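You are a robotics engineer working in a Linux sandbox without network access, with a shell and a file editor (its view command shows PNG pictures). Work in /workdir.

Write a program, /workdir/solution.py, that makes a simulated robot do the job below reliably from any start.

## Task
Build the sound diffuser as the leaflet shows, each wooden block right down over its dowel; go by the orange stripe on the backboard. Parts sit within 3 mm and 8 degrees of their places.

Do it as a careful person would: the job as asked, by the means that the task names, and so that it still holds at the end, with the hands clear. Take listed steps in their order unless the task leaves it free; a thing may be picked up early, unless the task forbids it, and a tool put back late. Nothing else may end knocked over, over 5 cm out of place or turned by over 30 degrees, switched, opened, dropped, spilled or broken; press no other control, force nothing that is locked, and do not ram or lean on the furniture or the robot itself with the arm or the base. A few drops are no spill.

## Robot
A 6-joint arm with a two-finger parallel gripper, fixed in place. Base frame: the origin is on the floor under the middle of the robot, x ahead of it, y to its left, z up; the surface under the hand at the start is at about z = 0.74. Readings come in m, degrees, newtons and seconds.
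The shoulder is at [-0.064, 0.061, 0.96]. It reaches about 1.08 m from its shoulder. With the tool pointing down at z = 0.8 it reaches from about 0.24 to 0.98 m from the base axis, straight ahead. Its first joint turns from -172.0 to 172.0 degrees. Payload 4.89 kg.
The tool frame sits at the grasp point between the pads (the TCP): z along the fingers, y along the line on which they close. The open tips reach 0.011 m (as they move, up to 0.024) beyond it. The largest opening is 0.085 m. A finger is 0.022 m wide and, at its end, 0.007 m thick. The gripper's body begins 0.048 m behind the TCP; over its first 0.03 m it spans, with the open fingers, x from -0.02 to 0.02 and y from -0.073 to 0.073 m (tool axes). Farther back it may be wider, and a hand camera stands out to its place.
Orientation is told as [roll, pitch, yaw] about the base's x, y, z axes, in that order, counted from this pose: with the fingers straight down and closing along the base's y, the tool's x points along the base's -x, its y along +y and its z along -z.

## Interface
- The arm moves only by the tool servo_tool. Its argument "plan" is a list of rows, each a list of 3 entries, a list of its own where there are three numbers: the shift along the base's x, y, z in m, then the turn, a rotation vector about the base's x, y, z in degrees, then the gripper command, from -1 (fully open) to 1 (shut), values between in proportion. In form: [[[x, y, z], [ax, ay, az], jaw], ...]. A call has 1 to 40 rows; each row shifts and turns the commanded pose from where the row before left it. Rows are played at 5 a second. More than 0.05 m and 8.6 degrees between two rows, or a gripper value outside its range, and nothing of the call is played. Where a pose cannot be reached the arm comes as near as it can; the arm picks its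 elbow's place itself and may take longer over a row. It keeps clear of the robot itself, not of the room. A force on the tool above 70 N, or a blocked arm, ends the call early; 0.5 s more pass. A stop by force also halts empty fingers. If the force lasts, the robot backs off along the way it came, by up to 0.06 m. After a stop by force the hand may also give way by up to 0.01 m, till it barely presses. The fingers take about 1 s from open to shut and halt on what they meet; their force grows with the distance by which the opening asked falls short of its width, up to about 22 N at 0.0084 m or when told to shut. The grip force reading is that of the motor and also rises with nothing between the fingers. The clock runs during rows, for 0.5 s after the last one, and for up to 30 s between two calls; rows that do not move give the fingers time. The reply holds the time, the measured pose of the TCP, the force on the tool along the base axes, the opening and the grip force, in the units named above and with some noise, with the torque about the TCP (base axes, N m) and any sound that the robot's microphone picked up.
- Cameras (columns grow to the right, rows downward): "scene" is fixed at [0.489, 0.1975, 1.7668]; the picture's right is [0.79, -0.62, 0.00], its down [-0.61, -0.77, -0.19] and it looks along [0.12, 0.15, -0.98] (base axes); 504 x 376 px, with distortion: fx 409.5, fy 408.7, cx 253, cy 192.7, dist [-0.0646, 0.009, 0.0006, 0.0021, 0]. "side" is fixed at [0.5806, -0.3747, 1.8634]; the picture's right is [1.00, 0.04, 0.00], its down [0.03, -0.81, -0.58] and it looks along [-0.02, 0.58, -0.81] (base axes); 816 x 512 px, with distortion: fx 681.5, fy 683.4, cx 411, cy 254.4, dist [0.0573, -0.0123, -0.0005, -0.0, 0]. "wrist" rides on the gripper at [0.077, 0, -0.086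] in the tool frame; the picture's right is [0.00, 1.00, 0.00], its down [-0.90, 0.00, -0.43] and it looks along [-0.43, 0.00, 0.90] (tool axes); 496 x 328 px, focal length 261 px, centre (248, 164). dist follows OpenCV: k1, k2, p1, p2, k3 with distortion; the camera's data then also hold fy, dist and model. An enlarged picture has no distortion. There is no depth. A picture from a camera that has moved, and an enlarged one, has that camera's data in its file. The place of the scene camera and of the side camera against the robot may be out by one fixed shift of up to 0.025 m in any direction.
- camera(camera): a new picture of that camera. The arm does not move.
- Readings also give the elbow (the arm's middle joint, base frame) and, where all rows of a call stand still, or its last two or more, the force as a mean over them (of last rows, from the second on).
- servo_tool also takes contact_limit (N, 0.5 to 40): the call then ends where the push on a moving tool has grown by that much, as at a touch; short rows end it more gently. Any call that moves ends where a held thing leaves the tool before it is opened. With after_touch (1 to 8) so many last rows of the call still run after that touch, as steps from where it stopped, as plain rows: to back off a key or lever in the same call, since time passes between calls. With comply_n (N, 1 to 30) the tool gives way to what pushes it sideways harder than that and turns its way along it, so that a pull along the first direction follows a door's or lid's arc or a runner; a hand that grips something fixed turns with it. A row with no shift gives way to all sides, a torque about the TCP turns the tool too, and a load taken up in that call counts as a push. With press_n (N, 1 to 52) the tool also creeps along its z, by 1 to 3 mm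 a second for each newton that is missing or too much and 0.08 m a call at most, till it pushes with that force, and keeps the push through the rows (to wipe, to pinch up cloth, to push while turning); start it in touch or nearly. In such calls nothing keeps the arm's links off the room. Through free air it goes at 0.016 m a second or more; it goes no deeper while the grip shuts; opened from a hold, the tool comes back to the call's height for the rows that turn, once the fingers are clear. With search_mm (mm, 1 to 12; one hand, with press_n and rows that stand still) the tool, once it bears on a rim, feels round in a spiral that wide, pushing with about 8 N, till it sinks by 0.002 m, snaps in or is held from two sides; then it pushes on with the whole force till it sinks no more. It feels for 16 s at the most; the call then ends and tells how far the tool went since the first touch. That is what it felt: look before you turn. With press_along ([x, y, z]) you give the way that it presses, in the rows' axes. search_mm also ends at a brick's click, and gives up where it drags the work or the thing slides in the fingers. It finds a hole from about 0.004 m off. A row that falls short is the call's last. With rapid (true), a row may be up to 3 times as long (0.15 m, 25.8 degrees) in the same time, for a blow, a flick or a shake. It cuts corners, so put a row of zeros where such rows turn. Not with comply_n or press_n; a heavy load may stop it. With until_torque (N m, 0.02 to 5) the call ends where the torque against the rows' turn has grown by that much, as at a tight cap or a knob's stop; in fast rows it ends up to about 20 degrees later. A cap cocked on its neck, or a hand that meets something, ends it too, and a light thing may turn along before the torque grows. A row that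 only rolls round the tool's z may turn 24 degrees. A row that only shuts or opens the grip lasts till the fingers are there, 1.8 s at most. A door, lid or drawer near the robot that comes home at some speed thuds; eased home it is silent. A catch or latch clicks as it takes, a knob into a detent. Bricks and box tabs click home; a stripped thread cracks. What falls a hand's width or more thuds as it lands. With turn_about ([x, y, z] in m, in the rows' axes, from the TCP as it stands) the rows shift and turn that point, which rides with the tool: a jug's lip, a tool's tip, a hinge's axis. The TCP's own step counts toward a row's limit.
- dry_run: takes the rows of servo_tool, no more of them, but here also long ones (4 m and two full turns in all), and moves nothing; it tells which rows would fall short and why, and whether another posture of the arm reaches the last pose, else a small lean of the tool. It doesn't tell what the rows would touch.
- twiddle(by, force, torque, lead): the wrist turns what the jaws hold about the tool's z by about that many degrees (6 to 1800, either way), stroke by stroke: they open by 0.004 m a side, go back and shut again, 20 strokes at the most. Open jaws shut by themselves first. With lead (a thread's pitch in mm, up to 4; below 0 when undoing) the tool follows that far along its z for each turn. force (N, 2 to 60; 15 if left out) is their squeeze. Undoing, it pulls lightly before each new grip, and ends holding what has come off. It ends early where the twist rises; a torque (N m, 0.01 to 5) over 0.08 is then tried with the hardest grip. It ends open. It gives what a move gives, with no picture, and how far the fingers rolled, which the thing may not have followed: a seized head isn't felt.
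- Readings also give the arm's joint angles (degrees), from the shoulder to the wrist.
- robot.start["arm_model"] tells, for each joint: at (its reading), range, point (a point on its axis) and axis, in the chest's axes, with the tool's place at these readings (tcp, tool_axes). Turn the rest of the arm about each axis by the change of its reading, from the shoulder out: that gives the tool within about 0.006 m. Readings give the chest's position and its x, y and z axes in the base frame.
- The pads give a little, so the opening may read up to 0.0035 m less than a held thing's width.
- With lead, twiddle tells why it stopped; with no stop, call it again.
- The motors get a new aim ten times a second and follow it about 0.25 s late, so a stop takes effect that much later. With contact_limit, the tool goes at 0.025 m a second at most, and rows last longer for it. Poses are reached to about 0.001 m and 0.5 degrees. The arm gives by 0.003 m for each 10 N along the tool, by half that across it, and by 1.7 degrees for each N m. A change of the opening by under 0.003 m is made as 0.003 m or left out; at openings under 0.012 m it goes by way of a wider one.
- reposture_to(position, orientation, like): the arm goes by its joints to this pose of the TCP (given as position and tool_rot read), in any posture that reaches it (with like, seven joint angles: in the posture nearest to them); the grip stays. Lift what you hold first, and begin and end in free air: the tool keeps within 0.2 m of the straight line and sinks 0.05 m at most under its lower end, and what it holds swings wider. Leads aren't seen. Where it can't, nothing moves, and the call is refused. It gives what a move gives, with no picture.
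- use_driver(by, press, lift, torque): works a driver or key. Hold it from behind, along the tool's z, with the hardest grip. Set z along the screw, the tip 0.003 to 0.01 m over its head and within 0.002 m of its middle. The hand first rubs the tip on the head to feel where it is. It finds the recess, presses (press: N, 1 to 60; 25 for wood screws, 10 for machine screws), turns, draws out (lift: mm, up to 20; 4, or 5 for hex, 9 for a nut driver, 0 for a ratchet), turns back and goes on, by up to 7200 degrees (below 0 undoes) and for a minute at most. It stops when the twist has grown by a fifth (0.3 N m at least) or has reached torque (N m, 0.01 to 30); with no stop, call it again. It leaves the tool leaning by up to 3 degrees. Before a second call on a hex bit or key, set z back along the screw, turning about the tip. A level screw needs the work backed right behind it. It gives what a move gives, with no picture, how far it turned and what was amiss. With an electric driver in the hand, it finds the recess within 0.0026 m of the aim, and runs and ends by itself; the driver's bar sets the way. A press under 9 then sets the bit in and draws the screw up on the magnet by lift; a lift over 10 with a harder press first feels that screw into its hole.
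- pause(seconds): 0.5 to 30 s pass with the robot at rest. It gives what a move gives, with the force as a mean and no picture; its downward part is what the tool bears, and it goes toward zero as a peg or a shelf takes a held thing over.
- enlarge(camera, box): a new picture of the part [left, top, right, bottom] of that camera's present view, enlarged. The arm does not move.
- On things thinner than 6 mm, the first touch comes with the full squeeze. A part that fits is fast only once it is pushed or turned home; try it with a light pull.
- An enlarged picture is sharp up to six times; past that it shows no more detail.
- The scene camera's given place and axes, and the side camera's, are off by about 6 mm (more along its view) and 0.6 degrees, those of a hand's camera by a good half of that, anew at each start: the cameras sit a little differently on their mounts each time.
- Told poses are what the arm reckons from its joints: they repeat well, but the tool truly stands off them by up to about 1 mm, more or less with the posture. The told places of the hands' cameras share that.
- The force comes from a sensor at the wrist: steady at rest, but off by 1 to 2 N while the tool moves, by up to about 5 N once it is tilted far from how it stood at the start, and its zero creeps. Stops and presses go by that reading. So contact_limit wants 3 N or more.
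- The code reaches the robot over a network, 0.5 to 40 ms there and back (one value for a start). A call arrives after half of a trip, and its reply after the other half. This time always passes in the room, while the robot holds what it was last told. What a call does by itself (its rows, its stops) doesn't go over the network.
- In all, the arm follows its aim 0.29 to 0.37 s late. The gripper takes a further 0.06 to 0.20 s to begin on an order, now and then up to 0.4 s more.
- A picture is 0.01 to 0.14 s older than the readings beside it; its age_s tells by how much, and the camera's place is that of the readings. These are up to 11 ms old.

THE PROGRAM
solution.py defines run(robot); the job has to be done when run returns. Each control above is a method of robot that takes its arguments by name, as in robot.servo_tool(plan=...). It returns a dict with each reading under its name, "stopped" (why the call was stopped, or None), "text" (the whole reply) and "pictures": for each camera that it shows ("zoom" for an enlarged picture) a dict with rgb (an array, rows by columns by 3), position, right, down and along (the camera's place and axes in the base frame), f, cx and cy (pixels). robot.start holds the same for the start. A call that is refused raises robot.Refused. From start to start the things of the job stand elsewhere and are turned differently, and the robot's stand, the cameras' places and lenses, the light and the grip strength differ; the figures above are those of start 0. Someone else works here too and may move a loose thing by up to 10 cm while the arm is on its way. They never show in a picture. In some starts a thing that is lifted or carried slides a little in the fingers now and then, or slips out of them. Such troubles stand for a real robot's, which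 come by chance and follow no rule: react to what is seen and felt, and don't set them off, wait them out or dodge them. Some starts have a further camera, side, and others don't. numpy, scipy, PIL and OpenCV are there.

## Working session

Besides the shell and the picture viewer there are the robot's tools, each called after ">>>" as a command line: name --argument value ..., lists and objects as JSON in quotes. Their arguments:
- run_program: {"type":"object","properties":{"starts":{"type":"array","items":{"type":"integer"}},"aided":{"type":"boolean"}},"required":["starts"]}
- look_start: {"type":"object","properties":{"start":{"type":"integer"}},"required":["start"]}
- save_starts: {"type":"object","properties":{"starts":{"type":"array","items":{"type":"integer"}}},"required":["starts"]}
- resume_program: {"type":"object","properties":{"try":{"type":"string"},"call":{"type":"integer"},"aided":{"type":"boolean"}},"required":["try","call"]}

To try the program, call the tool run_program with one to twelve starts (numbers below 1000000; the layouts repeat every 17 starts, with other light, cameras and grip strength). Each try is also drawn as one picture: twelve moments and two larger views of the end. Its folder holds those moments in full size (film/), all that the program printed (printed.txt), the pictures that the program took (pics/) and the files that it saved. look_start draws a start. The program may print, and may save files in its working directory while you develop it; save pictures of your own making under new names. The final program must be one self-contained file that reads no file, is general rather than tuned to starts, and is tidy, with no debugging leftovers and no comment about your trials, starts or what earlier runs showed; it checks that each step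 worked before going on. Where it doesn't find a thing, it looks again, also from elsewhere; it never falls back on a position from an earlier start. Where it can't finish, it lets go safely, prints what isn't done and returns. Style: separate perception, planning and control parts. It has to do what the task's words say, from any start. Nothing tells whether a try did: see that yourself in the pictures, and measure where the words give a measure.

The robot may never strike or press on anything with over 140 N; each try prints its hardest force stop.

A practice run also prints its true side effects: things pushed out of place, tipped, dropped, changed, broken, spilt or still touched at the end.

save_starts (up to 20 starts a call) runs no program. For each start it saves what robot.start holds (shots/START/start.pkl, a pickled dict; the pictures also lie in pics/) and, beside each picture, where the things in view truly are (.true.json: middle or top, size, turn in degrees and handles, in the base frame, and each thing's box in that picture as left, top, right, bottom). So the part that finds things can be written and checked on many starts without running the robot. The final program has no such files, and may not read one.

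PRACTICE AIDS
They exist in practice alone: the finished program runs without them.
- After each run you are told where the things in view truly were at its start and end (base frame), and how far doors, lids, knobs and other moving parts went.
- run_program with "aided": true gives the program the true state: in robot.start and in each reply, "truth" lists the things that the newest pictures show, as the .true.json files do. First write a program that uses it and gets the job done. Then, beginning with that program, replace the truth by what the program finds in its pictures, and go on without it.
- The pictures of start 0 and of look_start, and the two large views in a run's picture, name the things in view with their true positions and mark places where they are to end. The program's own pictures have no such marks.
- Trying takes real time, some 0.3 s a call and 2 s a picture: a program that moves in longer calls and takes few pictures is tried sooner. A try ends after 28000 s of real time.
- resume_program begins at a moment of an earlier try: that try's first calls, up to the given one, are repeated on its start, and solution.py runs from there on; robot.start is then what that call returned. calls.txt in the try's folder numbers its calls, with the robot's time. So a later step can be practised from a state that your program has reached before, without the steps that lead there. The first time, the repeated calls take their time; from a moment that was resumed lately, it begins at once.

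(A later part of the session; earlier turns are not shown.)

```bash
cd /workdir && cat src/e_blocks.py src/f_eyes.py
```

```text
# ======================================================================================
# Perception: the blocks
# ======================================================================================

SURE, LIKELY, UNLIKELY = 0.60, 0.42, 0.25  # merits of a fit
ON_ITS_SIDE = turn([90.0, 0.0, 0.0])
UPSIDE_DOWN = make_pose(axes=turn([0.0, 180.0, 0.0]))
BETWEEN_PADS = (1e-3, 2.0, 1e-3, 2.0, 1e-3, 2.0)


def showing(pictures, point):
    return [picture for picture in pictures if picture.contains(picture.project(point)[0], -10)]


def rate_block(block, pictures, screens):
    """The merit of a block's pose, and how many full views of it the pictures add up to."""
    matcher = Matcher(block_model(block.kind, 0.006), showing(pictures, block.centre), screens)
    edges, colour, shown = (float(value[0]) for value in matcher.rate(block.pose[None], 0.0012))
    return edges * (0.15 + 0.85 * colour), shown


def track_block(block, pictures, screens, stiffness=(0.05,) * 6):
    """The block drawn onto the pictures, with its merit."""
    pose = refine(block_model(block.kind, 0.004), block.pose, showing(pictures, block.centre),
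                  screens, stiffness=stiffness)
    found = Block(block.kind, pose)
    merit, shown = rate_block(found, pictures, screens)
    return found, merit * min(1.0, shown / 0.3)


def levelled(pose):
    """A block that nearly rests on a face does rest on it."""
    upright = max(np.r_[pose[:3, :3].T, -pose[:3, :3].T], key=lambda axis: axis[2])
    lean = angle_between(upright, UP)
    return nudged(pose, 0.0, unit(np.cross(upright, UP)) * lean) if lean < 3.5 else pose


def hole_side(block, pictures, screens):
    """Above 0 where the pictures have the hole at the block's foot, below 0 where at its head."""
    ring = np.array([level_direction(angle) for angle in range(0, 360, 30)])
    spots = np.concatenate([ring * HOLE_RADIUS * 0.6, ring * HOLE_RADIUS * 2.2])
    evidence = 0.0
    for picture, end in itertools.product(pictures, (-1, 1)):
        points = carry(block.pose, spots + end * UP * HEIGHT[block.kind] / 2)
        facing = end * block.pose[:3, 2] @ unit(picture.position - points[0])
        size = 2 * HOLE_RADIUS * picture.scale_at(points[0]) * facing
        if facing > 0.3 and size > 2.5 and picture.shows(points, screens).all():
            light = lookup(picture.brightness(), picture.project(points)[0])
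            darker = np.median(light[len(ring):]) - np.percentile(light[:len(ring)], 35)
            DEBUG("hole", block, end, facing, size, darker)
            evidence -= end * min(size, 12.0) * np.clip((darker - 0.22) / 0.12, -1, 3)
    return evidence


def resting_poses(kind, seed, floors, count, rng):
    """Poses round a seed in which a block stands or lies flat on one of the floors."""
    poses = np.repeat(make_pose(seed)[None], count, 0)
    lying = np.arange(count) % 2 == 1
    poses[lying, :3, :3] = ON_ITS_SIDE
    poses[:, :3, :3] = turn(rng.uniform(0, 180, (count, 1)) * UP) @ poses[:, :3, :3]
    poses[:, :2, 3] += rng.normal(0, 0.010, (count, 2))
    poses[:, 2, 3] = rng.choice(floors, count) + np.where(lying, SIDE, HEIGHT[kind]) / 2
    return poses


def tumbled_poses(seed, count, rng):
    poses = np.repeat(make_pose(seed)[None], count, 0)
    poses[:, :3, :3] = Rotation.from_quat(rng.normal(size=(count, 4))).as_matrix()
    poses[:, :3, 3] += rng.normal(0, 0.008, (count, 3))
    return poses


def fit_block(kind, seed, pictures, screens, floors, rng):
    """The best block of a kind round a seed, with its merit: first at rest, then in any pose."""
    nearest = sorted(showing(pictures, seed), key=lambda picture: -picture.scale_at(seed))
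    matcher = Matcher(block_model(kind, 0.02), nearest[:5], screens)
    resting = matcher.search(resting_poses(kind, seed, floors, 1200, rng), np.array([1, 1, 0, 0, 0, 2000]),
                             (0.005, 0.004, 0.003, 0.002, 0.0015), rng, 300, 30)
    best = track_block(Block(kind, resting[0]), pictures, screens)
    for poses in (resting, tumbled_poses(seed, 2500, rng)):
        if 0.12 < best[1] < SURE:
            pose = matcher.search(poses, np.array([1, 1, 1, 2000, 2000, 2000]),
                                  (0.005, 0.005, 0.004, 0.004, 0.003, 0.002, 0.0015), rng, 500, 40)[0]
            pose = pose if pose[2, 2] > 0 else pose @ UPSIDE_DOWN
            best = max(best, track_block(Block(kind, pose), pictures, screens), key=lambda fit: fit[1])
    return best


class Votes:
    """For points of space: how far the pictures agree on a block's colour there."""

    def __init__(self, pictures, points, screens):
        self.points = points
        self.views = []
        for picture in pictures:
            pixels, depth = picture.project(points)
            seen = picture.open_to_view(picture.depth_map(screens), pixels, depth)
            if seen.any():
                self.views.append((picture, seen, pixels[seen], picture.scale_at(points[seen].mean(0))))
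        self.counts = sum(seen.astype(np.float32) for _, seen, _, _ in self.views)

    def cast(self, kind, explained):
        """The tally for a kind, leaving out what the explained boxes cover."""
        total = np.zeros(len(self.points), np.float32)
        for picture, seen, pixels, scale in self.views:
            likeness = picture.colour(kind).copy()
            if kind == "cream":  # the table top is much like it, but darker and yellower
                light = picture.brightness()
                lighter = np.clip((light - box_blurred(light, 0.11 * scale)) / 0.15, 0, 1)
                likeness = picture.colour("cream top") * lighter
            for box in explained:
                outline, depth = picture.project(box.grown(0.002).corners())
                if depth.min() > 0.05:
                    cv2.fillConvexPoly(likeness, cv2.convexHull(outline.astype(np.int32)), 0)
            blob = box_blurred(likeness, 0.026 * scale) - 0.7 * box_blurred(likeness, 0.11 * scale)
            total[seen] += lookup(blob, pixels)
        return total / (self.counts + 1.0)


def has_room(block, world, others):
    """Whether a block could be there: neither sunk into the table nor inside another thing."""
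    return (block.box.corners()[:, 2].min() > world.table_z - 0.006
            and gaps(block.pose[None], block.box.half[None], others).min() > -0.006)


def find_blocks(pictures, world, rng):
    """Looks round the backboard for the blocks that are not accounted for."""
    grid = level_grid(world.board[:3, 3] * [1, 1, 0], 0.6, 0.008).reshape(-1, 3)
    levels = world.mat_z + np.array([0.004, 0.018, 0.035, 0.055, 0.08, 0.11])
    points = np.concatenate([grid + UP * level for level in levels])
    votes = Votes(pictures, points, world.screens())
    found = []
    for kind in reversed(KINDS):
        wanted, fits, tally = world.missing(kind), [], None
        tried = np.zeros(len(points), bool)
        for _ in range(wanted + 14):
            if sum(merit > SURE for _, merit in fits) >= wanted:
                break
            new = [block.box for block in found + [block for block, _ in fits]]
            if tally is None:
                tally = votes.cast(kind, world.block_boxes() + new)
            best = np.argmax(np.where(tried, -1, tally))
            if tally[best] < 0.08:
                break
            tried |= np.linalg.norm((points - points[best]) * [1, 1, 0.6], axis=1) < 0.024
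            screens = world.screens() + new
            block, merit = fit_block(kind, points[best], pictures, screens, (world.mat_z, world.table_z), rng)
            DEBUG("seed", kind, points[best], tally[best], block, merit)
            if merit > LIKELY and has_room(block, world, screens):
                fits.append((block, merit))
                tally = None
        found += [block for block, _ in sorted(fits, key=lambda fit: -fit[1])[:wanted]]
    return found


def between_pads(pose):
    """A held block's pose with only the freedoms that the pads leave: x, z and the pitch."""
    pitch = np.degrees(np.arctan2(-pose[0, 2], -pose[2, 2]))
    return make_pose(pose[:3, 3] * [1, 0, 1], turn([0, pitch, 0]) @ FINGERS_DOWN)


def fit_held(held, picture, screens, rng):
    """The block in the fingers and its merit; everything is told in the tool frame."""
    def tracked(pose):
        return track_block(Block(held.kind, between_pads(pose)), [picture], screens, BETWEEN_PADS)

    best = tracked(held.pose)
    if best[1] < SURE:
        count, pads = 2500, UP * (tip_reach(SIDE) - 0.008)
        poses = np.repeat(between_pads(held.pose)[None], count, 0)
        swings = turn(rng.normal(0, 18, (count, 1)) * [0, 1, 0])
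        poses[:, :3, :3] = swings @ poses[:, :3, :3]
        poses[:, :3, 3] = swings @ (poses[0, :3, 3] - pads) + pads + rng.normal(0, 0.006, (count, 3)) * [1, 0, 1]
        matcher = Matcher(block_model(held.kind, 0.01), [picture], screens)
        pose = matcher.search(poses, np.array([1, 0, 1, 0, 1500, 0]), (0.003, 0.002, 0.0015, 0.001, 0.0007), rng)[0]
        best = max(best, tracked(pose), key=lambda fit: fit[1])
    return best


def misfit(block, seat):
    """How far a block is from a seat: sideways, upward, in its turn and in its tilt."""
    own = inverse(seat.pose) @ block.pose
    return (float(np.hypot(*own[:2, 3])), float(own[2, 3]),
            abs(wrap(heading(own[:3, 0]), 90.0)), angle_between(own[:3, 2], UP))


def sits_well(block, seat):
    aside, up, turned, tilted = misfit(block, seat)
    return aside < 0.0025 and abs(up) < 0.003 and turned < 4.5 and tilted < 5.0
def DEBUG(*a): pass


# ======================================================================================
# Perception: taking pictures and keeping the beliefs up to date
# ======================================================================================

BOARD_FOUND = 0.47  # merit


def tool_pose(reply):
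    axes = Rotation.from_euler("xyz", reply["tool_rot"], degrees=True).as_matrix()
    return make_pose(reply["position"], axes @ FINGERS_DOWN)


class Eyes:
    """Takes pictures from where the arm stands and works them into the world."""

    def __init__(self, robot, hand, world):
        self.robot, self.hand, self.world = robot, hand, world
        self.rng = np.random.default_rng(0)
        self.lens = Picture(robot.start["pictures"]["wrist"]).moved(inverse(tool_pose(robot.start)))
        self.room_cameras = [name for name in robot.start["pictures"] if name != "wrist"]
        self.mount, self.cast = np.eye(4), (0.0, 0.0)

    def room_picture(self, camera):
        return Picture(self.robot.camera(camera=camera)["pictures"][camera])

    def zoom_box(self, points):
        size = self.lens.size
        pixels = self.lens.moved(self.hand.pose).project(points)[0].clip(0, size)
        half = size / 2 * np.clip((np.ptp(pixels, axis=0) / size).max(), 0.25, 1.0)
        middle = np.clip((pixels.min(0) + pixels.max(0)) / 2, half, size - half)
        return [int(value) for value in np.r_[np.ceil(middle - half), np.floor(middle + half)]]

    def picture(self, box=None, held_hides=True):
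        """A picture of the wrist camera, enlarged round a box if one is given."""
        if box is None:
            shot = self.robot.camera(camera="wrist")["pictures"]["wrist"]
        else:
            shot = self.robot.enlarge(camera="wrist", box=self.zoom_box(box.corners()))["pictures"]["zoom"]
        near = [part.grown(0.0005) for part in finger_boxes(round(self.hand.opening, 3))]
        if held_hides and self.world.held:
            near.append(self.world.held.box.grown(0.002))
        picture = Picture(shot, [part.moved(self.hand.pose) for part in near], self.cast)
        picture.pose = picture.pose @ self.mount
        return picture

    def guess_board(self, picture):
        """A first pose of the backboard from any one picture, or None."""
        pose, merit = spot_board(picture, self.rng)
        return pose if merit > 0.25 else None

    def calibrate(self, pictures):
        """Finds the backboard in each picture, and from that the camera's mount and cast."""
        fits = []
        for picture in pictures:
            pose, merit = search_board([picture], {}, self.world.board, 0.02, 4, self.rng, False)
            DEBUG("calib", merit)
            if merit > BOARD_FOUND:
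                fits.append((picture, pose))
        if len(fits) < len(pictures) - 2:
            return False
        mount, board, miss = fit_mount(*zip(*fits))
        DEBUG("mount", mount, board, miss)
        if miss > 0.6:
            return False
        self.mount, self.world.board = self.mount @ mount, board
        self.cast = colour_cast(pictures, board)
        return True

    def update_board(self, pictures, spread=0.0):
        """Follows the backboard, searching within a spread if it has moved. Tells if it shows."""
        world = self.world
        screens = [block.box for block in world.loose]
        pose, merit = track_board(pictures, world.seated, world.board, screens=screens)
        for reach, swing in ((0.012, 6.0), (0.13, 45.0), (0.13, 180.0)):
            if merit < BOARD_FOUND and reach <= spread:
                pose, merit = search_board(pictures[:4], world.seated, world.board, reach, swing, self.rng)
        DEBUG("board", pose, merit)
        if merit >= BOARD_FOUND:
            world.board = pose
        return merit >= BOARD_FOUND

    def update_held(self):
        """Measures how the block sits in the fingers. Tells if it shows there."""
        world, to_tool = self.world, inverse(self.hand.pose)
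        picture = self.picture(world.held.box.grown(0.012).moved(self.hand.pose), held_hides=False)
        screens = [box.moved(to_tool) for box in world.screens()]
        held, merit = fit_held(world.held, picture.moved(to_tool), screens, self.rng)
        DEBUG("held", held, merit)
        if merit > UNLIKELY:
            world.held = held
        return merit > UNLIKELY

    def update_block(self, block):
        """Measures one loose block from close by. Tells if it is still there."""
        pictures, screens = [self.picture(block.box.grown(0.015))], self.world.screens(but=block)
        found, merit = track_block(block, pictures, screens, stiffness=(0.5,) * 6)
        DEBUG("block", block, found, merit)
        if merit > LIKELY:
            block.pose = levelled(found.pose)
            self.find_hole(block, pictures)
        return merit > LIKELY

    def find_hole(self, block, pictures):
        """Turns a block's frame so that its foot is the end with the hole, if the pictures tell."""
        evidence = hole_side(block, pictures, self.world.screens(but=block))
        if abs(evidence) > 5:
            block.hole_known = True
            if evidence < 0:
                block.pose = block.pose @ UPSIDE_DOWN

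    def all_in_place(self, picture):
        """Whether each loose block that the picture should show is there."""
        for block in self.world.loose:
            if picture.shows(block.centre[None])[0]:
                screens = self.world.screens(but=block)
                merit, shown = rate_block(block, [picture], screens)
                if shown > 0.6 and merit < UNLIKELY and track_block(block, [picture], screens)[1] < LIKELY:
                    DEBUG("gone", block, merit, shown)
                    return False
        return True

    def check_seated(self, cells, pictures):
        """Counts blocks that the pictures show to be off their seats as loose again."""
        world = self.world
        for cell in cells:
            seat, screens = world.seat(cell), world.screens(but=cell)
            found, merit = track_block(seat, pictures, screens, stiffness=(0.2,) * 6)
            shown = rate_block(seat, pictures, screens)[1]
            DEBUG("seated", cell, found, merit, shown)
            if shown > 0.5 and (merit < UNLIKELY or merit > LIKELY and not sits_well(found, seat)):
                del world.seated[cell]
                if merit > LIKELY:
                    world.loose.append(found)

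    def take_stock(self, pictures):
        """Checks each known block against the pictures and looks for the missing ones."""
        world = self.world
        self.check_seated(list(world.seated), pictures)
        for block in list(world.loose):
            found, merit = track_block(block, pictures, world.screens(but=block))
            if merit > LIKELY:
                block.pose = found.pose
            else:
                world.loose.remove(block)
        if any(map(world.missing, KINDS)):
            world.loose += find_blocks(pictures, world, self.rng)
        for block in world.loose:
            block.pose = levelled(track_block(block, pictures, world.screens(but=block))[0].pose)
            self.find_hole(block, pictures)
```

```bash
cd /workdir && cat src/g_planning.py src/h_control.py
```

```text
# ======================================================================================
# Planning: the arm's reach and its ways
# ======================================================================================

HEADROOM = 0.018  # over the tallest block, while the hand travels
MOST_LEAN = 53.0  # of the tool


class Kinematics:
    """The arm's wrist for given tool poses, in the posture that it starts in."""

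    def __init__(self, start):
        model, chest = start["arm_model"], np.array(start["chest position"])
        points, axes = np.array(model["point"]) + chest, np.array(model["axis"])
        tcp = np.array(model["tcp"]) + chest
        self.shoulder = np.r_[points[0, :2], points[1, 2]]
        self.flange = (tcp - points[5]) @ axes[6]
        hub = tcp - self.flange * axes[6]
        self.offset = (hub - self.shoulder) @ axes[1]
        self.wrist = np.linalg.norm(hub - points[5])
        self.span = sum(np.linalg.norm(np.cross(points[a] - points[b], axes[1])) for a, b in ((3, 1), (4, 3)))
        self.most_roll = model["range"][6][1] - 8.0

    def _wrists(self, poses):
        """Where the last two axes meet, the first joint's angle, and the two axes before the last."""
        hub = poses[:, :3, 3] - self.flange * poses[:, :3, 2]
        x, y = (hub - self.shoulder)[:, :2].T
        swing = np.arctan2(y, x) - np.arcsin(np.clip(self.offset / np.hypot(x, y), -1, 1))
        across = np.stack([-np.sin(swing), np.cos(swing), 0 * swing], 1)
        return hub, np.degrees(swing), across, unit(np.cross(poses[:, :3, 2], across))

    def joints(self, poses):
        """The first and the last joint's angle, and how much further the arm could stretch."""
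        hub, swing, across, forward = self._wrists(poses)
        stretch = np.linalg.norm(hub - self.wrist * forward - self.offset * across - self.shoulder, axis=1)
        x, z = poses[:, :3, 0], poses[:, :3, 2]
        roll = np.degrees(np.arctan2((np.cross(x, forward) * z).sum(1), -(x * forward).sum(1)))
        return swing, roll, self.span - stretch

    def reaches(self, poses):
        _, roll, spare = self.joints(poses)
        return bool((spare > 0.012).all() and (spare < 0.55).all() and (np.abs(roll) < self.most_roll).all())

    def wrist_boxes(self, poses):
        """Poses and half sizes of the housings behind the gripper."""
        hub, _, across, forward = self._wrists(poses)
        near, far = np.repeat(np.eye(4)[None, None], 2, 0).repeat(len(poses), 1)
        near[:, :3, :3] = np.stack([forward, np.cross(poses[:, :3, 2], forward), poses[:, :3, 2]], 2)
        near[:, :3, 3] = hub
        far[:, :3, :3] = np.stack([forward, across, np.cross(forward, across)], 2)
        far[:, :3, 3] = hub - self.wrist * forward - 0.06 * across
        halves = np.repeat([[0.055, 0.055, 0.07], [0.055, 0.125, 0.055]], len(poses), 0)
        return np.concatenate([near, far]), halves

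    def between(self, start, goal, count):
        """Poses on the way to a goal, on which the last joint stays within its range."""
        ends = []
        for pose, swing, roll, _ in zip((start, goal), *self.joints(np.array([start, goal]))):
            lean = unit(np.cross(-UP, pose[:3, 2])) * angle_between(-UP, pose[:3, 2])
            yaw = heading(-turn(-lean) @ pose[:3, 0])
            ends.append(np.r_[pose[:3, 3], lean, swing - roll + wrap(yaw - swing + roll)])
        return [make_pose(row[:3], turn(row[3:6]) @ tool_axes(row[6]))
                for row in np.linspace(*ends, count + 1)[1:]]


def swept(poses, boxes):
    """Poses and half sizes of boxes that ride with each of the poses."""
    own = np.array([box.pose for box in boxes])
    return (poses[:, None] @ own).reshape(-1, 4, 4), np.tile([box.half for box in boxes], (len(poses), 1))


class Navigator:
    """Plans where the hand may be and how it gets there."""

    def __init__(self, kinematics, world):
        self.kinematics, self.world = kinematics, world

    @property
    def ceiling(self):
        if self.world.board is None:
            return TABLE_Z + 0.2
        tops = [block.box.corners()[:, 2].max() for block in self.world.loose]
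        return max(tops + [self.world.board[2, 3] + max(HEIGHT.values())]) + HEADROOM

    def raised(self, pose, held=None, way=UP):
        """The pose taken up along a way till the hand and its block are over everything."""
        boxes = hand_boxes(SIDE)[:2] + hand_boxes(FULL_OPENING)[4:] + ([held.box] if held else [])
        poses, halves = swept(pose[None], boxes)
        lowest = (poses[:, 2, 3] - (np.abs(poses[:, 2, :3]) * halves).sum(1)).min()
        return shifted(pose, way * max(0.0, self.ceiling - lowest) / way[2])

    def column(self, pose, held=None, way=UP):
        """Poses from one up to the height of travel."""
        rise = self.raised(pose, held, way)[:3, 3] - pose[:3, 3]
        return np.array([shifted(pose, rise * share ** 1.5) for share in np.linspace(0, 1, 8)])

    def room(self, poses, opening, obstacles):
        """The least gap between hand or wrist and the obstacles."""
        hand = gaps(*swept(poses, hand_boxes(opening)), obstacles).min()
        return min(hand, gaps(*self.kinematics.wrist_boxes(poses[[0, -1]]), obstacles).min() - 0.005)

    def is_free(self, pose):
        """Whether the arm can be at a pose at the height of travel."""
        leaflet, held = self.world.leaflet, self.world.held
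        if not self.kinematics.reaches(pose[None]):
            return False
        boxes = hand_boxes(SIDE if held else FULL_OPENING) + ([held.box] if held else [])
        return leaflet is None or min(gaps(*swept(pose[None], boxes), [leaflet]).min(),
                                      gaps(*self.kinematics.wrist_boxes(pose[None]), [leaflet]).min()) > 0.008

    def route(self, start, goal):
        """Waypoints between two poses at the height of travel, drawn in where they must be."""
        waypoints = []
        for pose in self.kinematics.between(start, goal, 14)[:-1]:
            pose = self.raised(pose, self.world.held)
            inward = unit((self.kinematics.shoulder - pose[:3, 3]) * [1, 1, 0])
            choices = (shifted(pose, inward * pull) for pull in np.arange(0.0, 0.2, 0.01))
            waypoints.append(next(filter(self.is_free, choices), pose))
        return waypoints + [goal]

    def azimuth(self, point):
        return heading(point - self.kinematics.shoulder)

    def view(self, point, reach, yaw, pitch=0.0, roll=0.0):
        """A pose from which the camera has a point in sight; it leans outward if it must."""
        tangent = level_direction(self.azimuth(point) - 90)
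        for lean in (0, 5, 10, 15, 20, 30, 40, -10, -20):
            axes = turn(tangent * lean) @ tool_axes(yaw, pitch, roll)
            pose = make_pose(point - axes @ (CAMERA_PLACE + CAMERA_SIGHT * reach), axes)
            pose = self.raised(pose, self.world.held)
            if self.is_free(pose):
                return pose
        return None

    def views(self, wishes):
        return [pose for pose in (self.view(*wish) for wish in wishes) if pose is not None]

    def calibration_views(self):
        """The backboard from all round, from near and far, and at both sides of the picture."""
        point = self.world.board[:3, 3]
        ahead = self.azimuth(point)
        return self.views(
            (point + level_direction(ahead + yaw + 90) * aside, reach, ahead + yaw, pitch, roll)
            for aside, reach, yaw, pitch, roll in (
                (0.0, 0.29, -85, 10, 0), (0.0, 0.22, -40, 5, 0), (0.0, 0.28, 0, -15, -15),
                (-0.19, 0.34, 0, 10, 0), (0.19, 0.34, 0, 10, 0), (0.0, 0.28, 0, 28, 18),
                (0.0, 0.22, 45, 5, 0), (0.0, 0.29, 90, 10, 0), (-0.17, 0.31, 90, 10, 0)))

    def board_views(self):
        """From straight above each quarter of the backboard."""
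        board = self.world.board
        corners = [(-0.045, -0.045, 0.03), (-0.045, 0.045, 0.03), (0.045, 0.045, 0.03), (0.045, -0.045, 0.03)]
        return self.views((point, 0.31, self.azimuth(board[:3, 3]), 12) for point in carry(board, corners))

    def end_views(self, block):
        """Slanting views of either end of a block that lies on its side."""
        along = heading(block.pose[:3, 2])
        return self.views((block.centre, 0.28, along + end + yaw, pitch, roll)
                          for yaw, pitch, roll in ((0, -25, 0), (90, 10, 35), (-90, 10, -35)) for end in (0, 180))

    def survey_views(self, wide):
        """Rows of views along the mat; wide ones take in more of the table."""
        mat = self.world.mat
        along = mat.pose[:3, np.argmax(mat.half)]
        ahead = np.cross(UP, along)
        ahead *= np.sign(ahead @ (mat.pose[:3, 3] - self.kinematics.shoulder))
        length = max(mat.half.max(), 0.3) + (0.08 if wide else -0.04)
        stops = np.linspace(-length, length, 6 if wide else 5)
        rows = ((0.10, -25), (-0.08, 25), (-0.26, 0)) if wide else ((0.05, 0), (-0.12, 0))
        return self.views((mat.pose[:3, 3] + along * stop + ahead * depth, 0.37, heading(ahead) + yaw, 8)
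                          for k, (depth, yaw) in enumerate(rows) for stop in stops[::(-1) ** k])

    def leaflet_views(self):
        """Looks beyond the backboard and then to either side of that."""
        point = self.world.board[:3, 3]
        ahead = self.azimuth(point)
        return self.views((point + level_direction(ahead + side) * 0.24 + UP * 0.04, reach, ahead + side, pitch)
                          for reach, pitch in ((0.36, -25), (0.45, -10))
                          for side in (0, 30, -30, 60, -60, 95, -95))

    def search_views(self):
        """Overlooks all the table in front of the robot."""
        foot = np.r_[self.kinematics.shoulder[:2], TABLE_Z]
        return self.views((foot + level_direction(azimuth) * radius, 0.5, azimuth)
                          for radius in (0.7, 0.45) for azimuth in (0, 30, 60, -30, -60))


# ======================================================================================
# Planning: grasps and placements
# ======================================================================================

OPENINGS = (0.056, 0.046)  # for taking a block: the roomy one, and for tight places
RELEASE_OPENING = 0.046
PAD_LENGTH = 0.017  # of the pads, on the block
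MOST_SEATING_PITCH = 38.0
STAND_COST, LAY_COST = 30.0, 60.0  # of putting a block down again, against seating it


@dataclass
class Grasp:
    block: Block
    held: Block  # the same block in the tool frame
    tool: np.ndarray
    cost: float
    opening: float = OPENINGS[0]

    @property
    def way(self):
        """The steepest way up on which the pads stay beside the block."""
        closing = self.tool[:3, 1]
        return unit(UP - closing * closing[2])


@dataclass
class Placement:
    block: Block  # where it is to be
    cell: tuple  # None where it is only put down
    cost: float

    def tool(self, held):
        return self.block.pose @ inverse(held.pose)


def holds(kind):
    """Ways to hold a block: its pose in the tool frame, and what that costs."""
    top = HEIGHT[kind] / 2
    for pitch in np.arange(-172.5, 180.1, 7.5):
        if 70 < abs(pitch) < 110:
            spots = [(0.009 * np.sign(pitch), 0.0, 0.0)]
        else:
            end = 1 if abs(pitch) < 90 else -1
            spots = [(aside, end * (top - depth), 150 * abs(aside) + cost)
                     for aside in (0.0, -0.004, 0.004) for depth, cost in ((0.009, 0), (0.007, 0.5), (0.012, 0.7))]
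        axes = tool_axes(0.0, pitch)
        for x, z, cost in spots:
            tcp = np.array([x, 0.0, z]) + axes[:, 2] * (PAD_LENGTH / 2 - tip_reach(SIDE))
            yield inverse(make_pose(tcp, axes)), cost + 0.12 * abs(pitch)


def shortfall(room, wanted):
    """Millimetres by which there is less room than wanted."""
    return max(0.0, wanted - room) * 1000


class Planner:
    """Chooses which block to take, how, and where it goes."""

    def __init__(self, navigator, world):
        self.navigator, self.world = navigator, world
        self.kinematics = navigator.kinematics

    def grasps(self, block):
        for held, cost in holds(block.kind):
            for quarter in range(4):
                tool = block.pose @ make_pose(axes=turn(UP * 90.0 * quarter)) @ inverse(held)
                lean = angle_between(tool[:3, 2], -UP)
                if lean < MOST_LEAN:
                    yield Grasp(block, Block(block.kind, held), tool, cost + 0.02 * lean)

    def taking_cost(self, grasp, obstacles):
        """What taking the block costs beyond the hold; settles the grasp's opening."""
        navigator = self.navigator
        approach, lift = navigator.column(grasp.tool, way=grasp.way), navigator.column(grasp.tool, grasp.held)
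        if not self.kinematics.reaches(np.concatenate([approach, lift])):
            return np.inf
        closed = navigator.room(lift, SIDE, obstacles)
        if closed < 0.0008 or gaps(*swept(lift[1:], [grasp.held.box]), obstacles).min() < -0.002:
            return np.inf
        best = np.inf
        for extra, opening in enumerate(OPENINGS):
            room = min(closed, navigator.room(approach, opening, obstacles))
            own = navigator.room(approach, opening, [grasp.block.box])
            cost = 1.2 * extra + 0.5 * shortfall(room, 0.006) + 2 * shortfall(room, 0.0025)
            if room > 0.0008 and own > 0.002 and cost < best:
                best, grasp.opening = cost, opening
        return best

    def leaving_cost(self, block, held, obstacles, wanted):
        """What it costs to leave a held block at a pose."""
        tool = block.pose @ inverse(held.pose)
        if angle_between(tool[:3, 2], -UP) > MOST_LEAN:
            return np.inf
        column = self.navigator.column(tool, held)
        if not self.kinematics.reaches(column):
            return np.inf
        room = min(self.navigator.room(column, RELEASE_OPENING, obstacles),
                   self.navigator.room(column[:1], SIDE, obstacles))
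        if room < 0.0008:
            return np.inf
        _, roll, spare = self.kinematics.joints(column)
        return shortfall(room, wanted) + 0.05 * shortfall(spare.min(), 0.04) + 0.002 * abs(roll[0])

    def cell_is_clear(self, cell):
        seat = self.world.seat(cell)
        shaft = Box(shifted(seat.pose, UP * 0.06), seat.box.half + UP * 0.06)
        return not self.world.loose or gaps(shaft.pose[None], shaft.half[None],
                                            [block.box for block in self.world.loose]).min() > 0.0005

    def seating(self, held, cells):
        """The best of the cells for a held block, and which way round, or None."""
        if angle_between(held.pose[:3, 2], -UP) > MOST_SEATING_PITCH:
            return None
        choices = []
        for cell in filter(self.cell_is_clear, cells):
            seat, obstacles = self.world.seat(cell), self.world.obstacles(but=cell)
            for quarter in range(4):
                block = Block(held.kind, seat.pose @ make_pose(axes=turn(UP * 90.0 * quarter)))
                camera = carry(block.pose @ inverse(held.pose), CAMERA_PLACE)
                outside = np.linalg.norm((camera - self.world.board[:3, 3])[:2])
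                choices.append(Placement(block, cell, self.leaving_cost(block, held, obstacles, 0.004) + 2 * outside))
        best = min(choices, key=lambda choice: choice.cost, default=None)
        return best if best and np.isfinite(best.cost) else None

    def free_spots(self, near, radius):
        """Roomy places on the mat, the best first."""
        mat = self.world.mat
        ticks = [np.arange(-half + radius, half - radius, 0.012) for half in mat.half[:2] - 0.008]
        spots = carry(mat.pose, [(x, y, mat.half[2]) for x in ticks[0] for y in ticks[1]])
        room = np.full(len(spots), 0.05 + radius)
        for box in self.world.screens():
            outside = np.abs(carry(inverse(box.pose), spots + UP * 0.012)) - box.half
            room = np.minimum(room, np.linalg.norm(np.maximum(outside, 0), axis=1))
        far = np.maximum(np.linalg.norm((spots - self.kinematics.shoulder)[:, :2], axis=1) - 0.75, 0)
        worth = np.where(room > radius + 0.004, room - 0.2 * far - 0.03 * np.linalg.norm(spots - near, axis=1), -1)
        chosen = []
        while len(chosen) < 10 and worth.max() > -1:
            chosen.append(spots[np.argmax(worth)])
            worth[np.linalg.norm(spots - chosen[-1], axis=1) < 0.03] = -1
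        return chosen

    def setting_down(self, held, near):
        """A place on the mat for a held block: standing if it can, else lying. Or None."""
        obstacles = self.world.obstacles()
        for roll, cost in ((0.0, STAND_COST), (90.0, LAY_COST), (-90.0, LAY_COST)):
            axes = turn([0.0, roll, 0.0])
            if angle_between((axes @ held.pose[:3, :3].T)[:, 2], -UP) > MOST_LEAN:
                continue
            extent = np.abs(axes) @ held.box.half
            choices = []
            for rank, spot in enumerate(self.free_spots(near, np.hypot(*extent[:2]))):
                for yaw in range(0, 360, 30):
                    # A lying block is easiest to stand up where it lies across the arm.
                    awkward = abs(roll) / 90 * 2 * abs(np.cos(np.radians(yaw)))
                    pose = make_pose(spot + UP * extent[2], turn(UP * (self.navigator.azimuth(spot) + yaw)) @ axes)
                    block = Block(held.kind, pose)
                    extra = self.leaving_cost(block, held, obstacles, 0.005) + 0.3 * rank + awkward
                    choices.append(Placement(block, None, cost + extra))
                if min(choice.cost for choice in choices) < cost + 0.3 * rank + 1:
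                    break
            best = min(choices, key=lambda choice: choice.cost, default=None)
            if best and np.isfinite(best.cost):
                return best
        return None

    def placement(self, held, due, near):
        """Where a held block goes: onto a dowel if its kind is due and it can, else on the mat."""
        cells = self.world.open_cells(held.kind) if held.kind == due else []
        return self.seating(held, cells) or self.setting_down(held, near)

    def best_grasp(self, blocks, due):
        """The cheapest grasp on one of the blocks with which it can also be put somewhere."""
        best, least, placements = None, np.inf, {}
        for grasp in sorted((grasp for block in blocks for grasp in self.grasps(block)), key=lambda g: g.cost):
            if grasp.cost >= least:
                break
            cost = grasp.cost + self.taking_cost(grasp, self.world.obstacles(but=grasp.block))
            if cost >= least:
                continue
            key = (id(grasp.block), grasp.held.pose.tobytes())
            if key not in placements:
                placements[key] = self.without(grasp.block).placement(grasp.held, due, grasp.block.centre)
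            if placements[key] and cost + placements[key].cost < least:
                best, least = grasp, cost + placements[key].cost
        DEBUG("plan", best, least)
        return best

    def without(self, block):
        """A planner for the world in which a block has been taken up."""
        world = copy.copy(self.world)
        world.loose = [other for other in world.loose if other is not block]
        return Planner(Navigator(self.kinematics, world), world)

    def next_grasp(self, due):
        """On a block that lies on the backboard, else on one that is due, else on one in its way."""
        world = self.world
        wanted = [block for block in world.loose if block.kind == due]
        strays = [block for block in world.loose
                  if (np.abs(carry(inverse(world.board), block.centre)[:2]) < SLAB_HIGH[0]).all()]

        def gap_to_wanted(block):
            return min((distance(block.pose, other.pose) for other in wanted), default=np.inf)

        neighbours = sorted((block for block in world.loose if block.kind != due and gap_to_wanted(block) < 0.12),
                            key=gap_to_wanted)
        for blocks in [strays, wanted] + [[block] for block in neighbours]:
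            grasp = self.best_grasp(blocks, due) if blocks else None
            if grasp:
                return grasp
        return None

    def descent(self, placement):
        """Offsets from the seat to pass through, from over the neighbours down to the dowel.

        Beside a neighbour that has none opposite, the block keeps a little away from it.
        """
        world, (column, row) = self.world, placement.cell
        sides = {step: HEIGHT[world.seated[column + step[0], row + step[1]]]
                 for step in itertools.product((-1, 0, 1), repeat=2)
                 if (column + step[0], row + step[1]) in world.seated}
        offsets = []
        for level in sorted(set(sides.values()), reverse=True):
            push = sum((np.array(step) for step, top in sides.items() if top >= level and 0 in step), np.zeros(2))
            offsets += [np.r_[-0.0008 * push, level + above] for above in (0.006, -0.003)]
        offsets.append(UP * (DOWEL_HEIGHT + 0.005))
        return [world.board[:3, :3] @ offset for offset in offsets]


# ======================================================================================
# Control
# ======================================================================================

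class Setback(Exception):
    """Something is not as believed; the robot has to look again."""


class Hand:
    """Moves the tool and the fingers, and keeps the last readings."""

    def __init__(self, robot):
        self.robot = robot
        self._note(robot.start)
        self.aim = self.pose  # the commanded pose
        self.jaw = 1.0 - 2.0 * min(self.opening / FULL_OPENING, 1.0)

    def _note(self, reply):
        self.pose = tool_pose(reply)
        self.opening = reply["width"]
        self.force = np.array(reply["contact_force"])
        self.stopped = reply["stopped"]

    def _play(self, rows, **options):
        self._note(self.robot.servo_tool(plan=rows, **options))

    def _still(self, count):
        return [[[0.0] * 3, [0.0] * 3, self.jaw]] * count

    @property
    def grips_block(self):
        return self.jaw > 0.9 and abs(self.opening - SIDE) < 0.004

    def follow(self, waypoints, step=0.03, **options):
        """Moves through the waypoints. Tells whether the tool got to the last one."""
        rows, last = [], self.aim
        for pose in waypoints:
            shift, rotation = pose[:3, 3] - last[:3, 3], turn_vector(pose[:3, :3] @ last[:3, :3].T)
            count = int(max(np.linalg.norm(shift) / step, np.linalg.norm(rotation) / 8.0)) + 1
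            rows += [[(shift / count).tolist(), (rotation / count).tolist(), self.jaw]] * count
            last = pose
        rows += self._still(2)
        for first in range(0, len(rows), 40):
            self._play(rows[first:first + 40], **options)
            if self.stopped:
                break
        arrived = (not self.stopped and distance(self.pose, last) < 0.004
                   and np.linalg.norm(turn_vector(self.pose[:3, :3] @ last[:3, :3].T)) < 3.0)
        if not arrived and not self.stopped: DEBUG("short", (self.pose - last)[:3, 3] * 1000, turn_vector(self.pose[:3, :3] @ last[:3, :3].T), options, _J["text"][:400])
        self.aim = last if arrived else self.pose
        return arrived

    def move(self, waypoints, step=0.03):
        """Moves through free air; any stop is a setback."""
        if not self.follow(waypoints, step) and (self.stopped or not self.follow(waypoints[-1:], step)):
            raise Setback(f"the move ended early: {self.stopped or 'out of reach'}")

    def correct(self, pose):
        """Moves by what the readings still differ from a pose."""
        self.aim = self.pose
        self.move([pose], step=0.01)

    def feel(self, waypoints, limit, step=0.002):
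        """Moves slowly and stops at a touch. Tells whether the tool got to the last waypoint."""
        return self.follow(waypoints, step, contact_limit=limit)

    def press_down(self, force, search=None):
        options = {"search_mm": search} if search else {}
        self._play(self._still(8), press_n=force, press_along=[0.0, 0.0, -1.0], **options)
        self.aim = self.pose

    def set_opening(self, opening):
        jaw = 1.0 - 2.0 * opening / FULL_OPENING
        if abs(jaw - self.jaw) > 0.01:
            self.jaw = jaw
            self._play(self._still(4))
```

```bash
cd /workdir && cat src/i_job.py src/z_debug.py
```

```text
# ======================================================================================
# The job
# ======================================================================================

MOST_ROUNDS = 70  # of taking a block, putting it somewhere, or looking again
RETRY_OFFSETS = 0.001 * np.array([(0, 0), (0, 0), (0.8, 0), (-0.8, 0), (0, 0.8), (0, -0.8)])


class Job:
    def __init__(self, robot):
        self.world = World()
        self.hand = Hand(robot)
        self.eyes = Eyes(robot, self.hand, self.world)
        self.navigator = Navigator(Kinematics(robot.start), self.world)
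        self.planner = Planner(self.navigator, self.world)
        self.given_up = set()  # kinds of which no further block can be had

    # ---- getting about ----

    def rise(self):
        """Goes straight up to the height of travel, slowly at first."""
        hand = self.hand
        top = self.navigator.raised(hand.aim, self.world.held)
        height = top[2, 3] - hand.aim[2, 3]
        if height > 0.002:
            slow = [shifted(hand.aim, UP * z) for z in (0.004, 0.01, 0.018, 0.03, 0.045) if z < height]
            hand.move(slow + [top], step=0.02)

    def travel(self, goal):
        self.rise()
        if distance(self.hand.aim, goal) + np.abs(self.hand.aim - goal)[:3, :3].max() > 0.002:
            self.hand.move(self.navigator.route(self.hand.aim, goal))

    def pictures_from(self, views, box=None):
        for view in views:
            self.travel(view)
            yield self.eyes.picture(box)

    # ---- looking ----

    def board_guesses(self):
        """From the room's cameras first, then from the wrist's all over the table."""
        for camera in self.eyes.room_cameras:
            yield self.eyes.guess_board(self.eyes.room_picture(camera))
        for picture in self.pictures_from(self.navigator.search_views()):
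            yield self.eyes.guess_board(picture)

    def find_board(self):
        world = self.world
        for guess in self.board_guesses():
            if guess is None:
                continue
            for _ in range(2):
                point = guess[:3, 3]
                views = self.navigator.views([(point, 0.42, self.navigator.azimuth(point), 10)])
                guess = next(map(self.eyes.guess_board, self.pictures_from(views)), None)
                if guess is None:
                    break
                world.board = guess
                pictures = self.pictures_from(self.navigator.calibration_views(), world.slab().grown(0.02))
                if self.eyes.calibrate(list(pictures)):
                    return True
            world.board = None
        return False

    def read_plan(self):
        """Reads the leaflet till two readings agree, the second from close in front of it."""
        for picture in self.pictures_from(self.navigator.leaflet_views()):
            first = read_leaflet(picture)
            if first is None:
                continue
            self.world.leaflet = Box.between(SHEET_LOW, SHEET_HIGH).moved(first.pose).grown(0.015)
            views = self.navigator.views([(first.pose[:3, 3], 0.33, heading(first.pose[:3, 1]), -25)])
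            panel = Box(first.pose, np.array([0.085, 0.085, 0.0]))
            second = next(map(read_leaflet, self.pictures_from(views, panel)), None)
            DEBUG("leaflet", first, second)
            if second and second.plan == first.plan:
                self.world.plan = second.plan
                self.world.leaflet = Box.between(SHEET_LOW, SHEET_HIGH).moved(second.pose)
                return True
        return False

    def survey(self):
        """Looks the table over for the backboard and all blocks, more widely if any is missing."""
        world, navigator = self.world, self.navigator
        if world.mat is None:
            point = world.board[:3, 3]
            views = navigator.views((point, 0.48, navigator.azimuth(point) + yaw, 10) for yaw in (-25, 35))
            world.mat = find_mat(list(self.pictures_from(views)), world)
        pictures = []
        for wide in (False, True):
            pictures += self.pictures_from(navigator.survey_views(wide))
            nearest = sorted(pictures, key=lambda picture: np.linalg.norm(picture.position - world.board[:3, 3]))
            if not self.eyes.update_board(nearest[:6], spread=0.2):
                continue
            self.eyes.take_stock(pictures)
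            world.mat = find_mat(pictures, world)
            DEBUG("survey", pictures)
            if not any(world.missing(kind) for kind in KINDS if kind not in self.given_up):
                break
        for block in world.loose:
            self.look_for_hole(block)

    def look_for_hole(self, block):
        if block.tilt > 45 and not block.hole_known:
            for picture in self.pictures_from(self.navigator.end_views(block), block.box.grown(0.015)):
                self.eyes.find_hole(block, [picture])
                if block.hole_known:
                    return

    def inspect(self):
        """Checks all seated blocks from above. Tells whether they are as believed."""
        pictures = list(self.pictures_from(self.navigator.board_views(), self.world.slab().grown(0.05)))
        if not self.eyes.update_board(pictures, spread=0.2):
            raise Setback("the backboard isn't where it was")
        count = len(self.world.seated)
        self.eyes.check_seated(list(self.world.seated), pictures)
        return len(self.world.seated) == count

    # ---- handling a block ----

    def fetch(self, grasp):
        """Takes a block up, looking at it on the way down to it."""
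        hand, world, block = self.hand, self.world, grasp.block
        self.travel(self.navigator.raised(grasp.tool, way=grasp.way))
        hand.set_opening(grasp.opening)
        if not self.eyes.all_in_place(self.eyes.picture()):
            raise Setback("a block isn't where it was")
        tips = carry(grasp.tool, UP * tip_reach(grasp.opening))
        over = block.box.corners()[:, 2].max() - tips[2] + 0.016
        if hand.aim[2, 3] - grasp.tool[2, 3] > over + 0.003:
            if not hand.feel([shifted(grasp.tool, grasp.way * over)], limit=8, step=0.005):
                raise Setback("the hand met something on its way down")
        believed = block.pose
        if not self.eyes.update_block(block):
            world.loose.remove(block)
            raise Setback("the block isn't where it was")
        tool = block.pose @ inverse(believed) @ grasp.tool
        if distance(tool, grasp.tool) > 0.003 or np.abs(tool - grasp.tool)[:3, :3].max() > 0.07:
            return
        if not hand.feel([shifted(tool, grasp.way * (over - 0.006)), tool], limit=7, step=0.003):
            raise Setback("the fingers met something")
        hand.set_opening(0.0)
        if not hand.grips_block:
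            hand.set_opening(grasp.opening)
            raise Setback("the fingers didn't close on the block")
        world.loose.remove(block)
        world.held = Block(block.kind, inverse(hand.pose) @ tool @ grasp.held.pose)
        self.rise()

    def measure_held(self):
        if not self.hand.grips_block:
            raise Setback("the block has left the fingers")
        if not self.eyes.update_held():
            raise Setback("the block doesn't show in the fingers")

    def held_block(self):
        return self.world.held.moved(self.hand.pose)

    def let_go(self):
        self.hand.set_opening(RELEASE_OPENING)
        self.world.held = None

    def deliver(self, due):
        """Takes the held block to its dowel, or to where it can be taken better."""
        self.rise()
        self.measure_held()
        placement = self.planner.placement(self.world.held, due, self.hand.pose[:3, 3])
        if placement is None:
            raise Setback("there is no place for the block")
        self.travel(self.navigator.raised(placement.tool(self.world.held), self.world.held))
        picture = self.eyes.picture()
        if not self.eyes.all_in_place(picture):
            raise Setback("a block isn't where it was")
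        if placement.cell is None:
            self.set_down(placement)
        else:
            self.seat(placement, picture)

    def set_down(self, placement):
        hand, world = self.hand, self.world
        self.measure_held()
        tool = placement.tool(world.held)
        if not np.isfinite(self.planner.leaving_cost(placement.block, world.held, world.obstacles(), 0.0)):
            return
        hand.correct(self.navigator.raised(tool, world.held))
        if hand.feel([shifted(tool, UP * 0.008)], limit=8, step=0.005):
            hand.feel([shifted(tool, -UP * 0.002)], limit=4, step=0.001)
        self.measure_held()
        if self.held_block().box.corners()[:, 2].min() > world.mat_z + 0.004:
            raise Setback("the block met something on its way down")
        world.loose.append(self.held_block())
        self.let_go()
        self.rise()

    def line_up(self, placement, offset):
        """Brings the held block to an offset from its seat. Tells whether the hand has room there."""
        hand, world = self.hand, self.world
        on_board = inverse(world.board) @ placement.block.pose
        for _ in range(4):
            self.measure_held()
            if not self.eyes.update_board([self.eyes.picture()], spread=0.02):
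                raise Setback("the backboard isn't where it was")
            placement.block = Block(world.held.kind, world.board @ on_board)
            obstacles = world.obstacles(but=placement.cell)
            if not np.isfinite(self.planner.leaving_cost(placement.block, world.held, obstacles, 0.0)):
                return False
            goal = placement.block.moved(make_pose(offset))
            miss = (self.held_block().box.corners() - goal.box.corners())[CORNERS[:, 2] < 0]
            DEBUG("lineup", miss)
            if np.abs(miss[:, :2]).max() < 0.0005 and np.abs(miss[:, 2]).max() < 0.002:
                break
            hand.correct(shifted(placement.tool(world.held), offset))
        return True

    def height_over(self, placement):
        self.measure_held()
        return self.held_block().foot[2] - placement.block.foot[2]

    def lower_onto_dowel(self, placement, offsets):
        """Lowers the lined-up block, and presses if its hole's rim catches. Tells if it is down."""
        hand = self.hand
        tool = shifted(hand.aim, -offsets[0] + UP * (placement.block.foot + offsets[0] - self.held_block().foot)[2])
        if len(offsets) == 1 or hand.feel([shifted(tool, offset) for offset in offsets[1:]], limit=5):
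            hand.feel([shifted(tool, -UP * 0.0008)], limit=10)
        height = self.height_over(placement)
        DEBUG("lowered", height)
        if 0.0022 < height < DOWEL_HEIGHT + 0.0003:
            hand.press_down(14)
            height = self.height_over(placement)
            DEBUG("pressed", height)
        return height < 0.0022

    def seat(self, placement, picture):
        hand, world = self.hand, self.world
        board = world.board
        if not self.eyes.update_board([picture], spread=0.02):
            raise Setback("the backboard isn't where it was")
        placement.block = placement.block.moved(world.board @ inverse(board))
        self.measure_held()
        for retry in RETRY_OFFSETS:
            offsets = [offset + np.r_[retry, 0.0] for offset in self.planner.descent(placement)]
            over = shifted(placement.tool(world.held), offsets[0])
            if over[2, 3] < hand.aim[2, 3] - 0.01:
                if not hand.feel([shifted(over, UP * (hand.aim[2, 3] - over[2, 3] - 0.005)), over], 8, 0.005):
                    raise Setback("the block met something on its way down")
            else:
                hand.move([shifted(hand.aim, UP * (over[2, 3] - hand.aim[2, 3]))], step=0.006)
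            if not self.line_up(placement, offsets[0]):
                return
            if self.lower_onto_dowel(placement, offsets):
                self.let_go()
                world.seated[placement.cell] = placement.block.kind
                self.rise()
                self.eyes.check_seated([placement.cell], [self.eyes.picture(placement.block.box.grown(0.02))])
                return
        raise Setback("the block doesn't go over its dowel")

    # ---- the whole ----

    def due_kind(self):
        """The kind of the leaflet's first step that isn't finished."""
        return next((kind for kind in KINDS if self.world.open_cells(kind) and kind not in self.given_up), None)

    def step(self):
        """Does the next thing. Tells whether anything is left to do."""
        world, due = self.world, self.due_kind()
        if world.held:
            self.deliver(due)
        elif due is None:
            return not self.inspect()
        else:
            self.rise()
            grasp = self.planner.next_grasp(due)
            if grasp is None:
                self.survey()
                grasp = self.planner.next_grasp(due)
            if grasp is None:
                self.given_up.add(due)
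            else:
                self.fetch(grasp)
        return True

    def recover(self):
        """Backs off upward, opens empty fingers and looks at everything again."""
        hand = self.hand
        if self.world.held and not hand.grips_block:
            self.world.held = None
        hand.aim = hand.pose
        self.rise()
        if not self.world.held:
            hand.set_opening(FULL_OPENING)
        self.survey()

    def build(self):
        shaken = True
        for _ in range(MOST_ROUNDS):
            try:
                if shaken:
                    self.recover()
                    shaken = False
                if not self.step():
                    return
            except Setback as setback:
                print(f"Looking again, since {setback}.")
                shaken = True

    def withdraw(self):
        """Puts down what is still held and takes the hand clear."""
        hand, world = self.hand, self.world
        for _ in range(3):
            try:
                if world.held and hand.grips_block:
                    self.deliver(due=None)
                else:
                    world.held = None
                    self.rise()
                    hand.set_opening(FULL_OPENING)
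                    return
            except Setback:
                hand.aim = hand.pose

    def report(self):
        world = self.world
        if world.board is None:
            print("Not done: the backboard wasn't found.")
        elif not world.plan:
            print("Not done: the leaflet couldn't be read.")
        elif len(world.seated) < len(CELLS):
            left = [f"{len(world.open_cells(kind))} {kind}" for kind in KINDS if world.open_cells(kind)]
            print(f"Not done: these blocks aren't on their dowels: {', '.join(left)}.")
        else:
            print("Done: all blocks are down on their dowels as the leaflet shows.")


def run(robot):
    job = Job(robot)
    try:
        if job.find_board() and job.read_plan():
            job.build()
    except (Setback, robot.Refused) as trouble:
        print(f"Stopping, since {trouble}.")
    job.withdraw()
    job.report()


# ---------------- debug (not in the final program) ----------------
import pickle, time, sys
np.set_printoptions(precision=2, suppress=True, linewidth=220)
_LOG = open("dbg.txt", "w"); _J = {}; _N = {"calls": 0, "dump": 0}; _RECENT = []
def _p(*a): print(f"[{_N['calls']}]", *a, file=_LOG, flush=True)
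def _strip(p):
    q = copy.copy(p); q.rgb = p.rgb.astype(np.uint8); q._maps = {}; return q
def _dump(tag, pics):
    _N["dump"] += 1
    def plain(o):
        if isinstance(o, (Box, Block, World, Picture)): return (type(o).__name__, {k: plain(v) for k, v in vars(o).items()})
        if isinstance(o, list): return [plain(v) for v in o]
        return o
    j = _J["job"]
    pickle.dump(dict(pics=plain([_strip(p) for p in pics]), world=plain(j.world), tool=j.hand.pose, truth=_J.get("all"), start=_J["start"]), open(f"d{_N['dump']:02d}_{tag}.pkl", "wb"))
    _p("dump", _N["dump"], tag)
def _near(block):
    T = [t for t in _J.get("all", []) if "block" in t["name"]]
    if not T: return ""
    t = min(T, key=lambda t: np.linalg.norm(block.centre - t["centre"]))
    return f"err{(block.centre - t['centre']) * 1000} tilt{t.get('tilt', 0)}"
def DEBUG(tag, *a):
    j = _J["job"]; w = j.world
    if tag == "seed": _p(f"seed {a[0]} {a[1]*1000} v{a[2]:.2f} m{a[4]:.2f} tilt{a[3].tilt:.0f}", _near(a[3]))
    elif tag == "hole":
        if a[4] > 0.07: _p(f"hole {a[0].kind} tilt{a[0].tilt:.0f} end{a[1]} facing{a[2]:.2f} size{a[3]:.1f} darker{a[4]:.2f}")
    elif tag == "calib": _p(f"calib {a[0]:.2f}")
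    elif tag == "mount": _p("mount", a[0][:3, 3] * 1000, turn_vector(a[0][:3, :3]), "board", a[1][:3, 3] * 1000, f"{heading(a[1][:3,0]):.2f} miss {a[2]:.2f}")
    elif tag == "board": _p(f"board m{a[1]:.2f} moved", (a[0] - w.board)[:2, 3] * 1000, f"{wrap(heading(a[0][:3,0]) - heading(w.board[:3,0])):.2f}")
    elif tag == "held": _p(f"held m{a[1]:.2f}", a[0].centre * 1000, turn_vector(a[0].pose[:3, :3] @ FINGERS_DOWN), "change", (a[0].centre - w.held.centre) * 1000)
    elif tag == "block": _p(f"block m{a[2]:.2f} change", (a[1].centre - a[0].centre) * 1000, turn_vector(a[1].pose[:3, :3] @ a[0].pose[:3, :3].T))
    elif tag == "gone": _p("gone", a[0].kind, a[0].centre, a[1:], _near(a[0]))
    elif tag == "seated": _p("seated", a[0], f"m{a[2]:.2f} shown{a[3]:.2f}", np.array(misfit(a[1], w.seat(a[0]))) * [1000, 1000, 1, 1])
    elif tag == "plan":
        g = a[0]
        _p("plan none" if g is None else f"PLAN {g.block.kind} {g.block.centre*1000} tilt{g.block.tilt:.0f} pitch{angle_between(g.held.pose[:3,2], -UP):.0f} open{g.opening} cost{a[1]:.1f} cpu{time.process_time():.0f}")
    elif tag == "leaflet": _p("leaflet", [(r and (round(r.doubt, 2), "".join(r.plan[c][0] for c in CELLS))) for r in a])
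    elif tag == "survey":
        _p("survey: missing", [w.missing(k) for k in KINDS], "mat", w.mat.half * 2000, f"{heading(w.mat.pose[:3,0]):.0f} cpu{time.process_time():.0f}")
        for b in w.loose:
            if _near(b) and len(w.seated) == 0 or b.tilt > 3: _p("   ", b.kind, b.centre * 1000, f"tilt{b.tilt:.0f}", _near(b))
        _dump("survey", a[0])
    elif tag == "lineup": _p("lineup", a[0].mean(0) * 1000, f"max {np.abs(a[0][:, :2]).max()*1000:.2f}")
    elif tag in ("lowered", "pressed"): _p(tag, f"{a[0]*1000:.1f}", j.hand.force)
    else: _p(tag, *a)
class _Spy:
    def __init__(s, r): s._r = r; s.start = r.start; s.Refused = r.Refused
    def __getattr__(s, name):
        f = getattr(s._r, name)
        def call(**k):
            r = f(**k); _N["calls"] += 1; _J["text"] = r.get("text")
            if r.get("truth"):
                old = [t for t in _J.get("all", []) if all(np.linalg.norm(np.subtract(t["centre"], u["centre"])) > 0.02 for u in r["truth"])]
                _J["all"] = r["truth"] + old
            if r.get("stopped"): _p("STOPPED", r["stopped"].replace("the force on the tool changed by as much as was asked; the commanded pose now lies on the row's line, as far along as the tool got", "contact")[:150], r["position"], r["contact_force"], r["torque"], r["width"])
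            return r
        return call
_init, _picture, _sinit, _run = Job.__init__, Eyes.picture, Setback.__init__, run
def _i(s, robot): _J["job"] = s; _init(s, robot)
def _pic(s, *a, **k):
    p = _picture(s, *a, **k); _RECENT.append(p); del _RECENT[:-4]; return p
def _s(s, text): _sinit(s, text); _p("SETBACK", text); _dump("setback", _RECENT)
Job.__init__, Eyes.picture, Setback.__init__ = _i, _pic, _s
def run(robot):
    _J["start"] = {k: v for k, v in robot.start.items() if k != "pictures"}
    try: _run(_Spy(robot))
    finally: _p(f"END cpu{time.process_time():.0f}")
```

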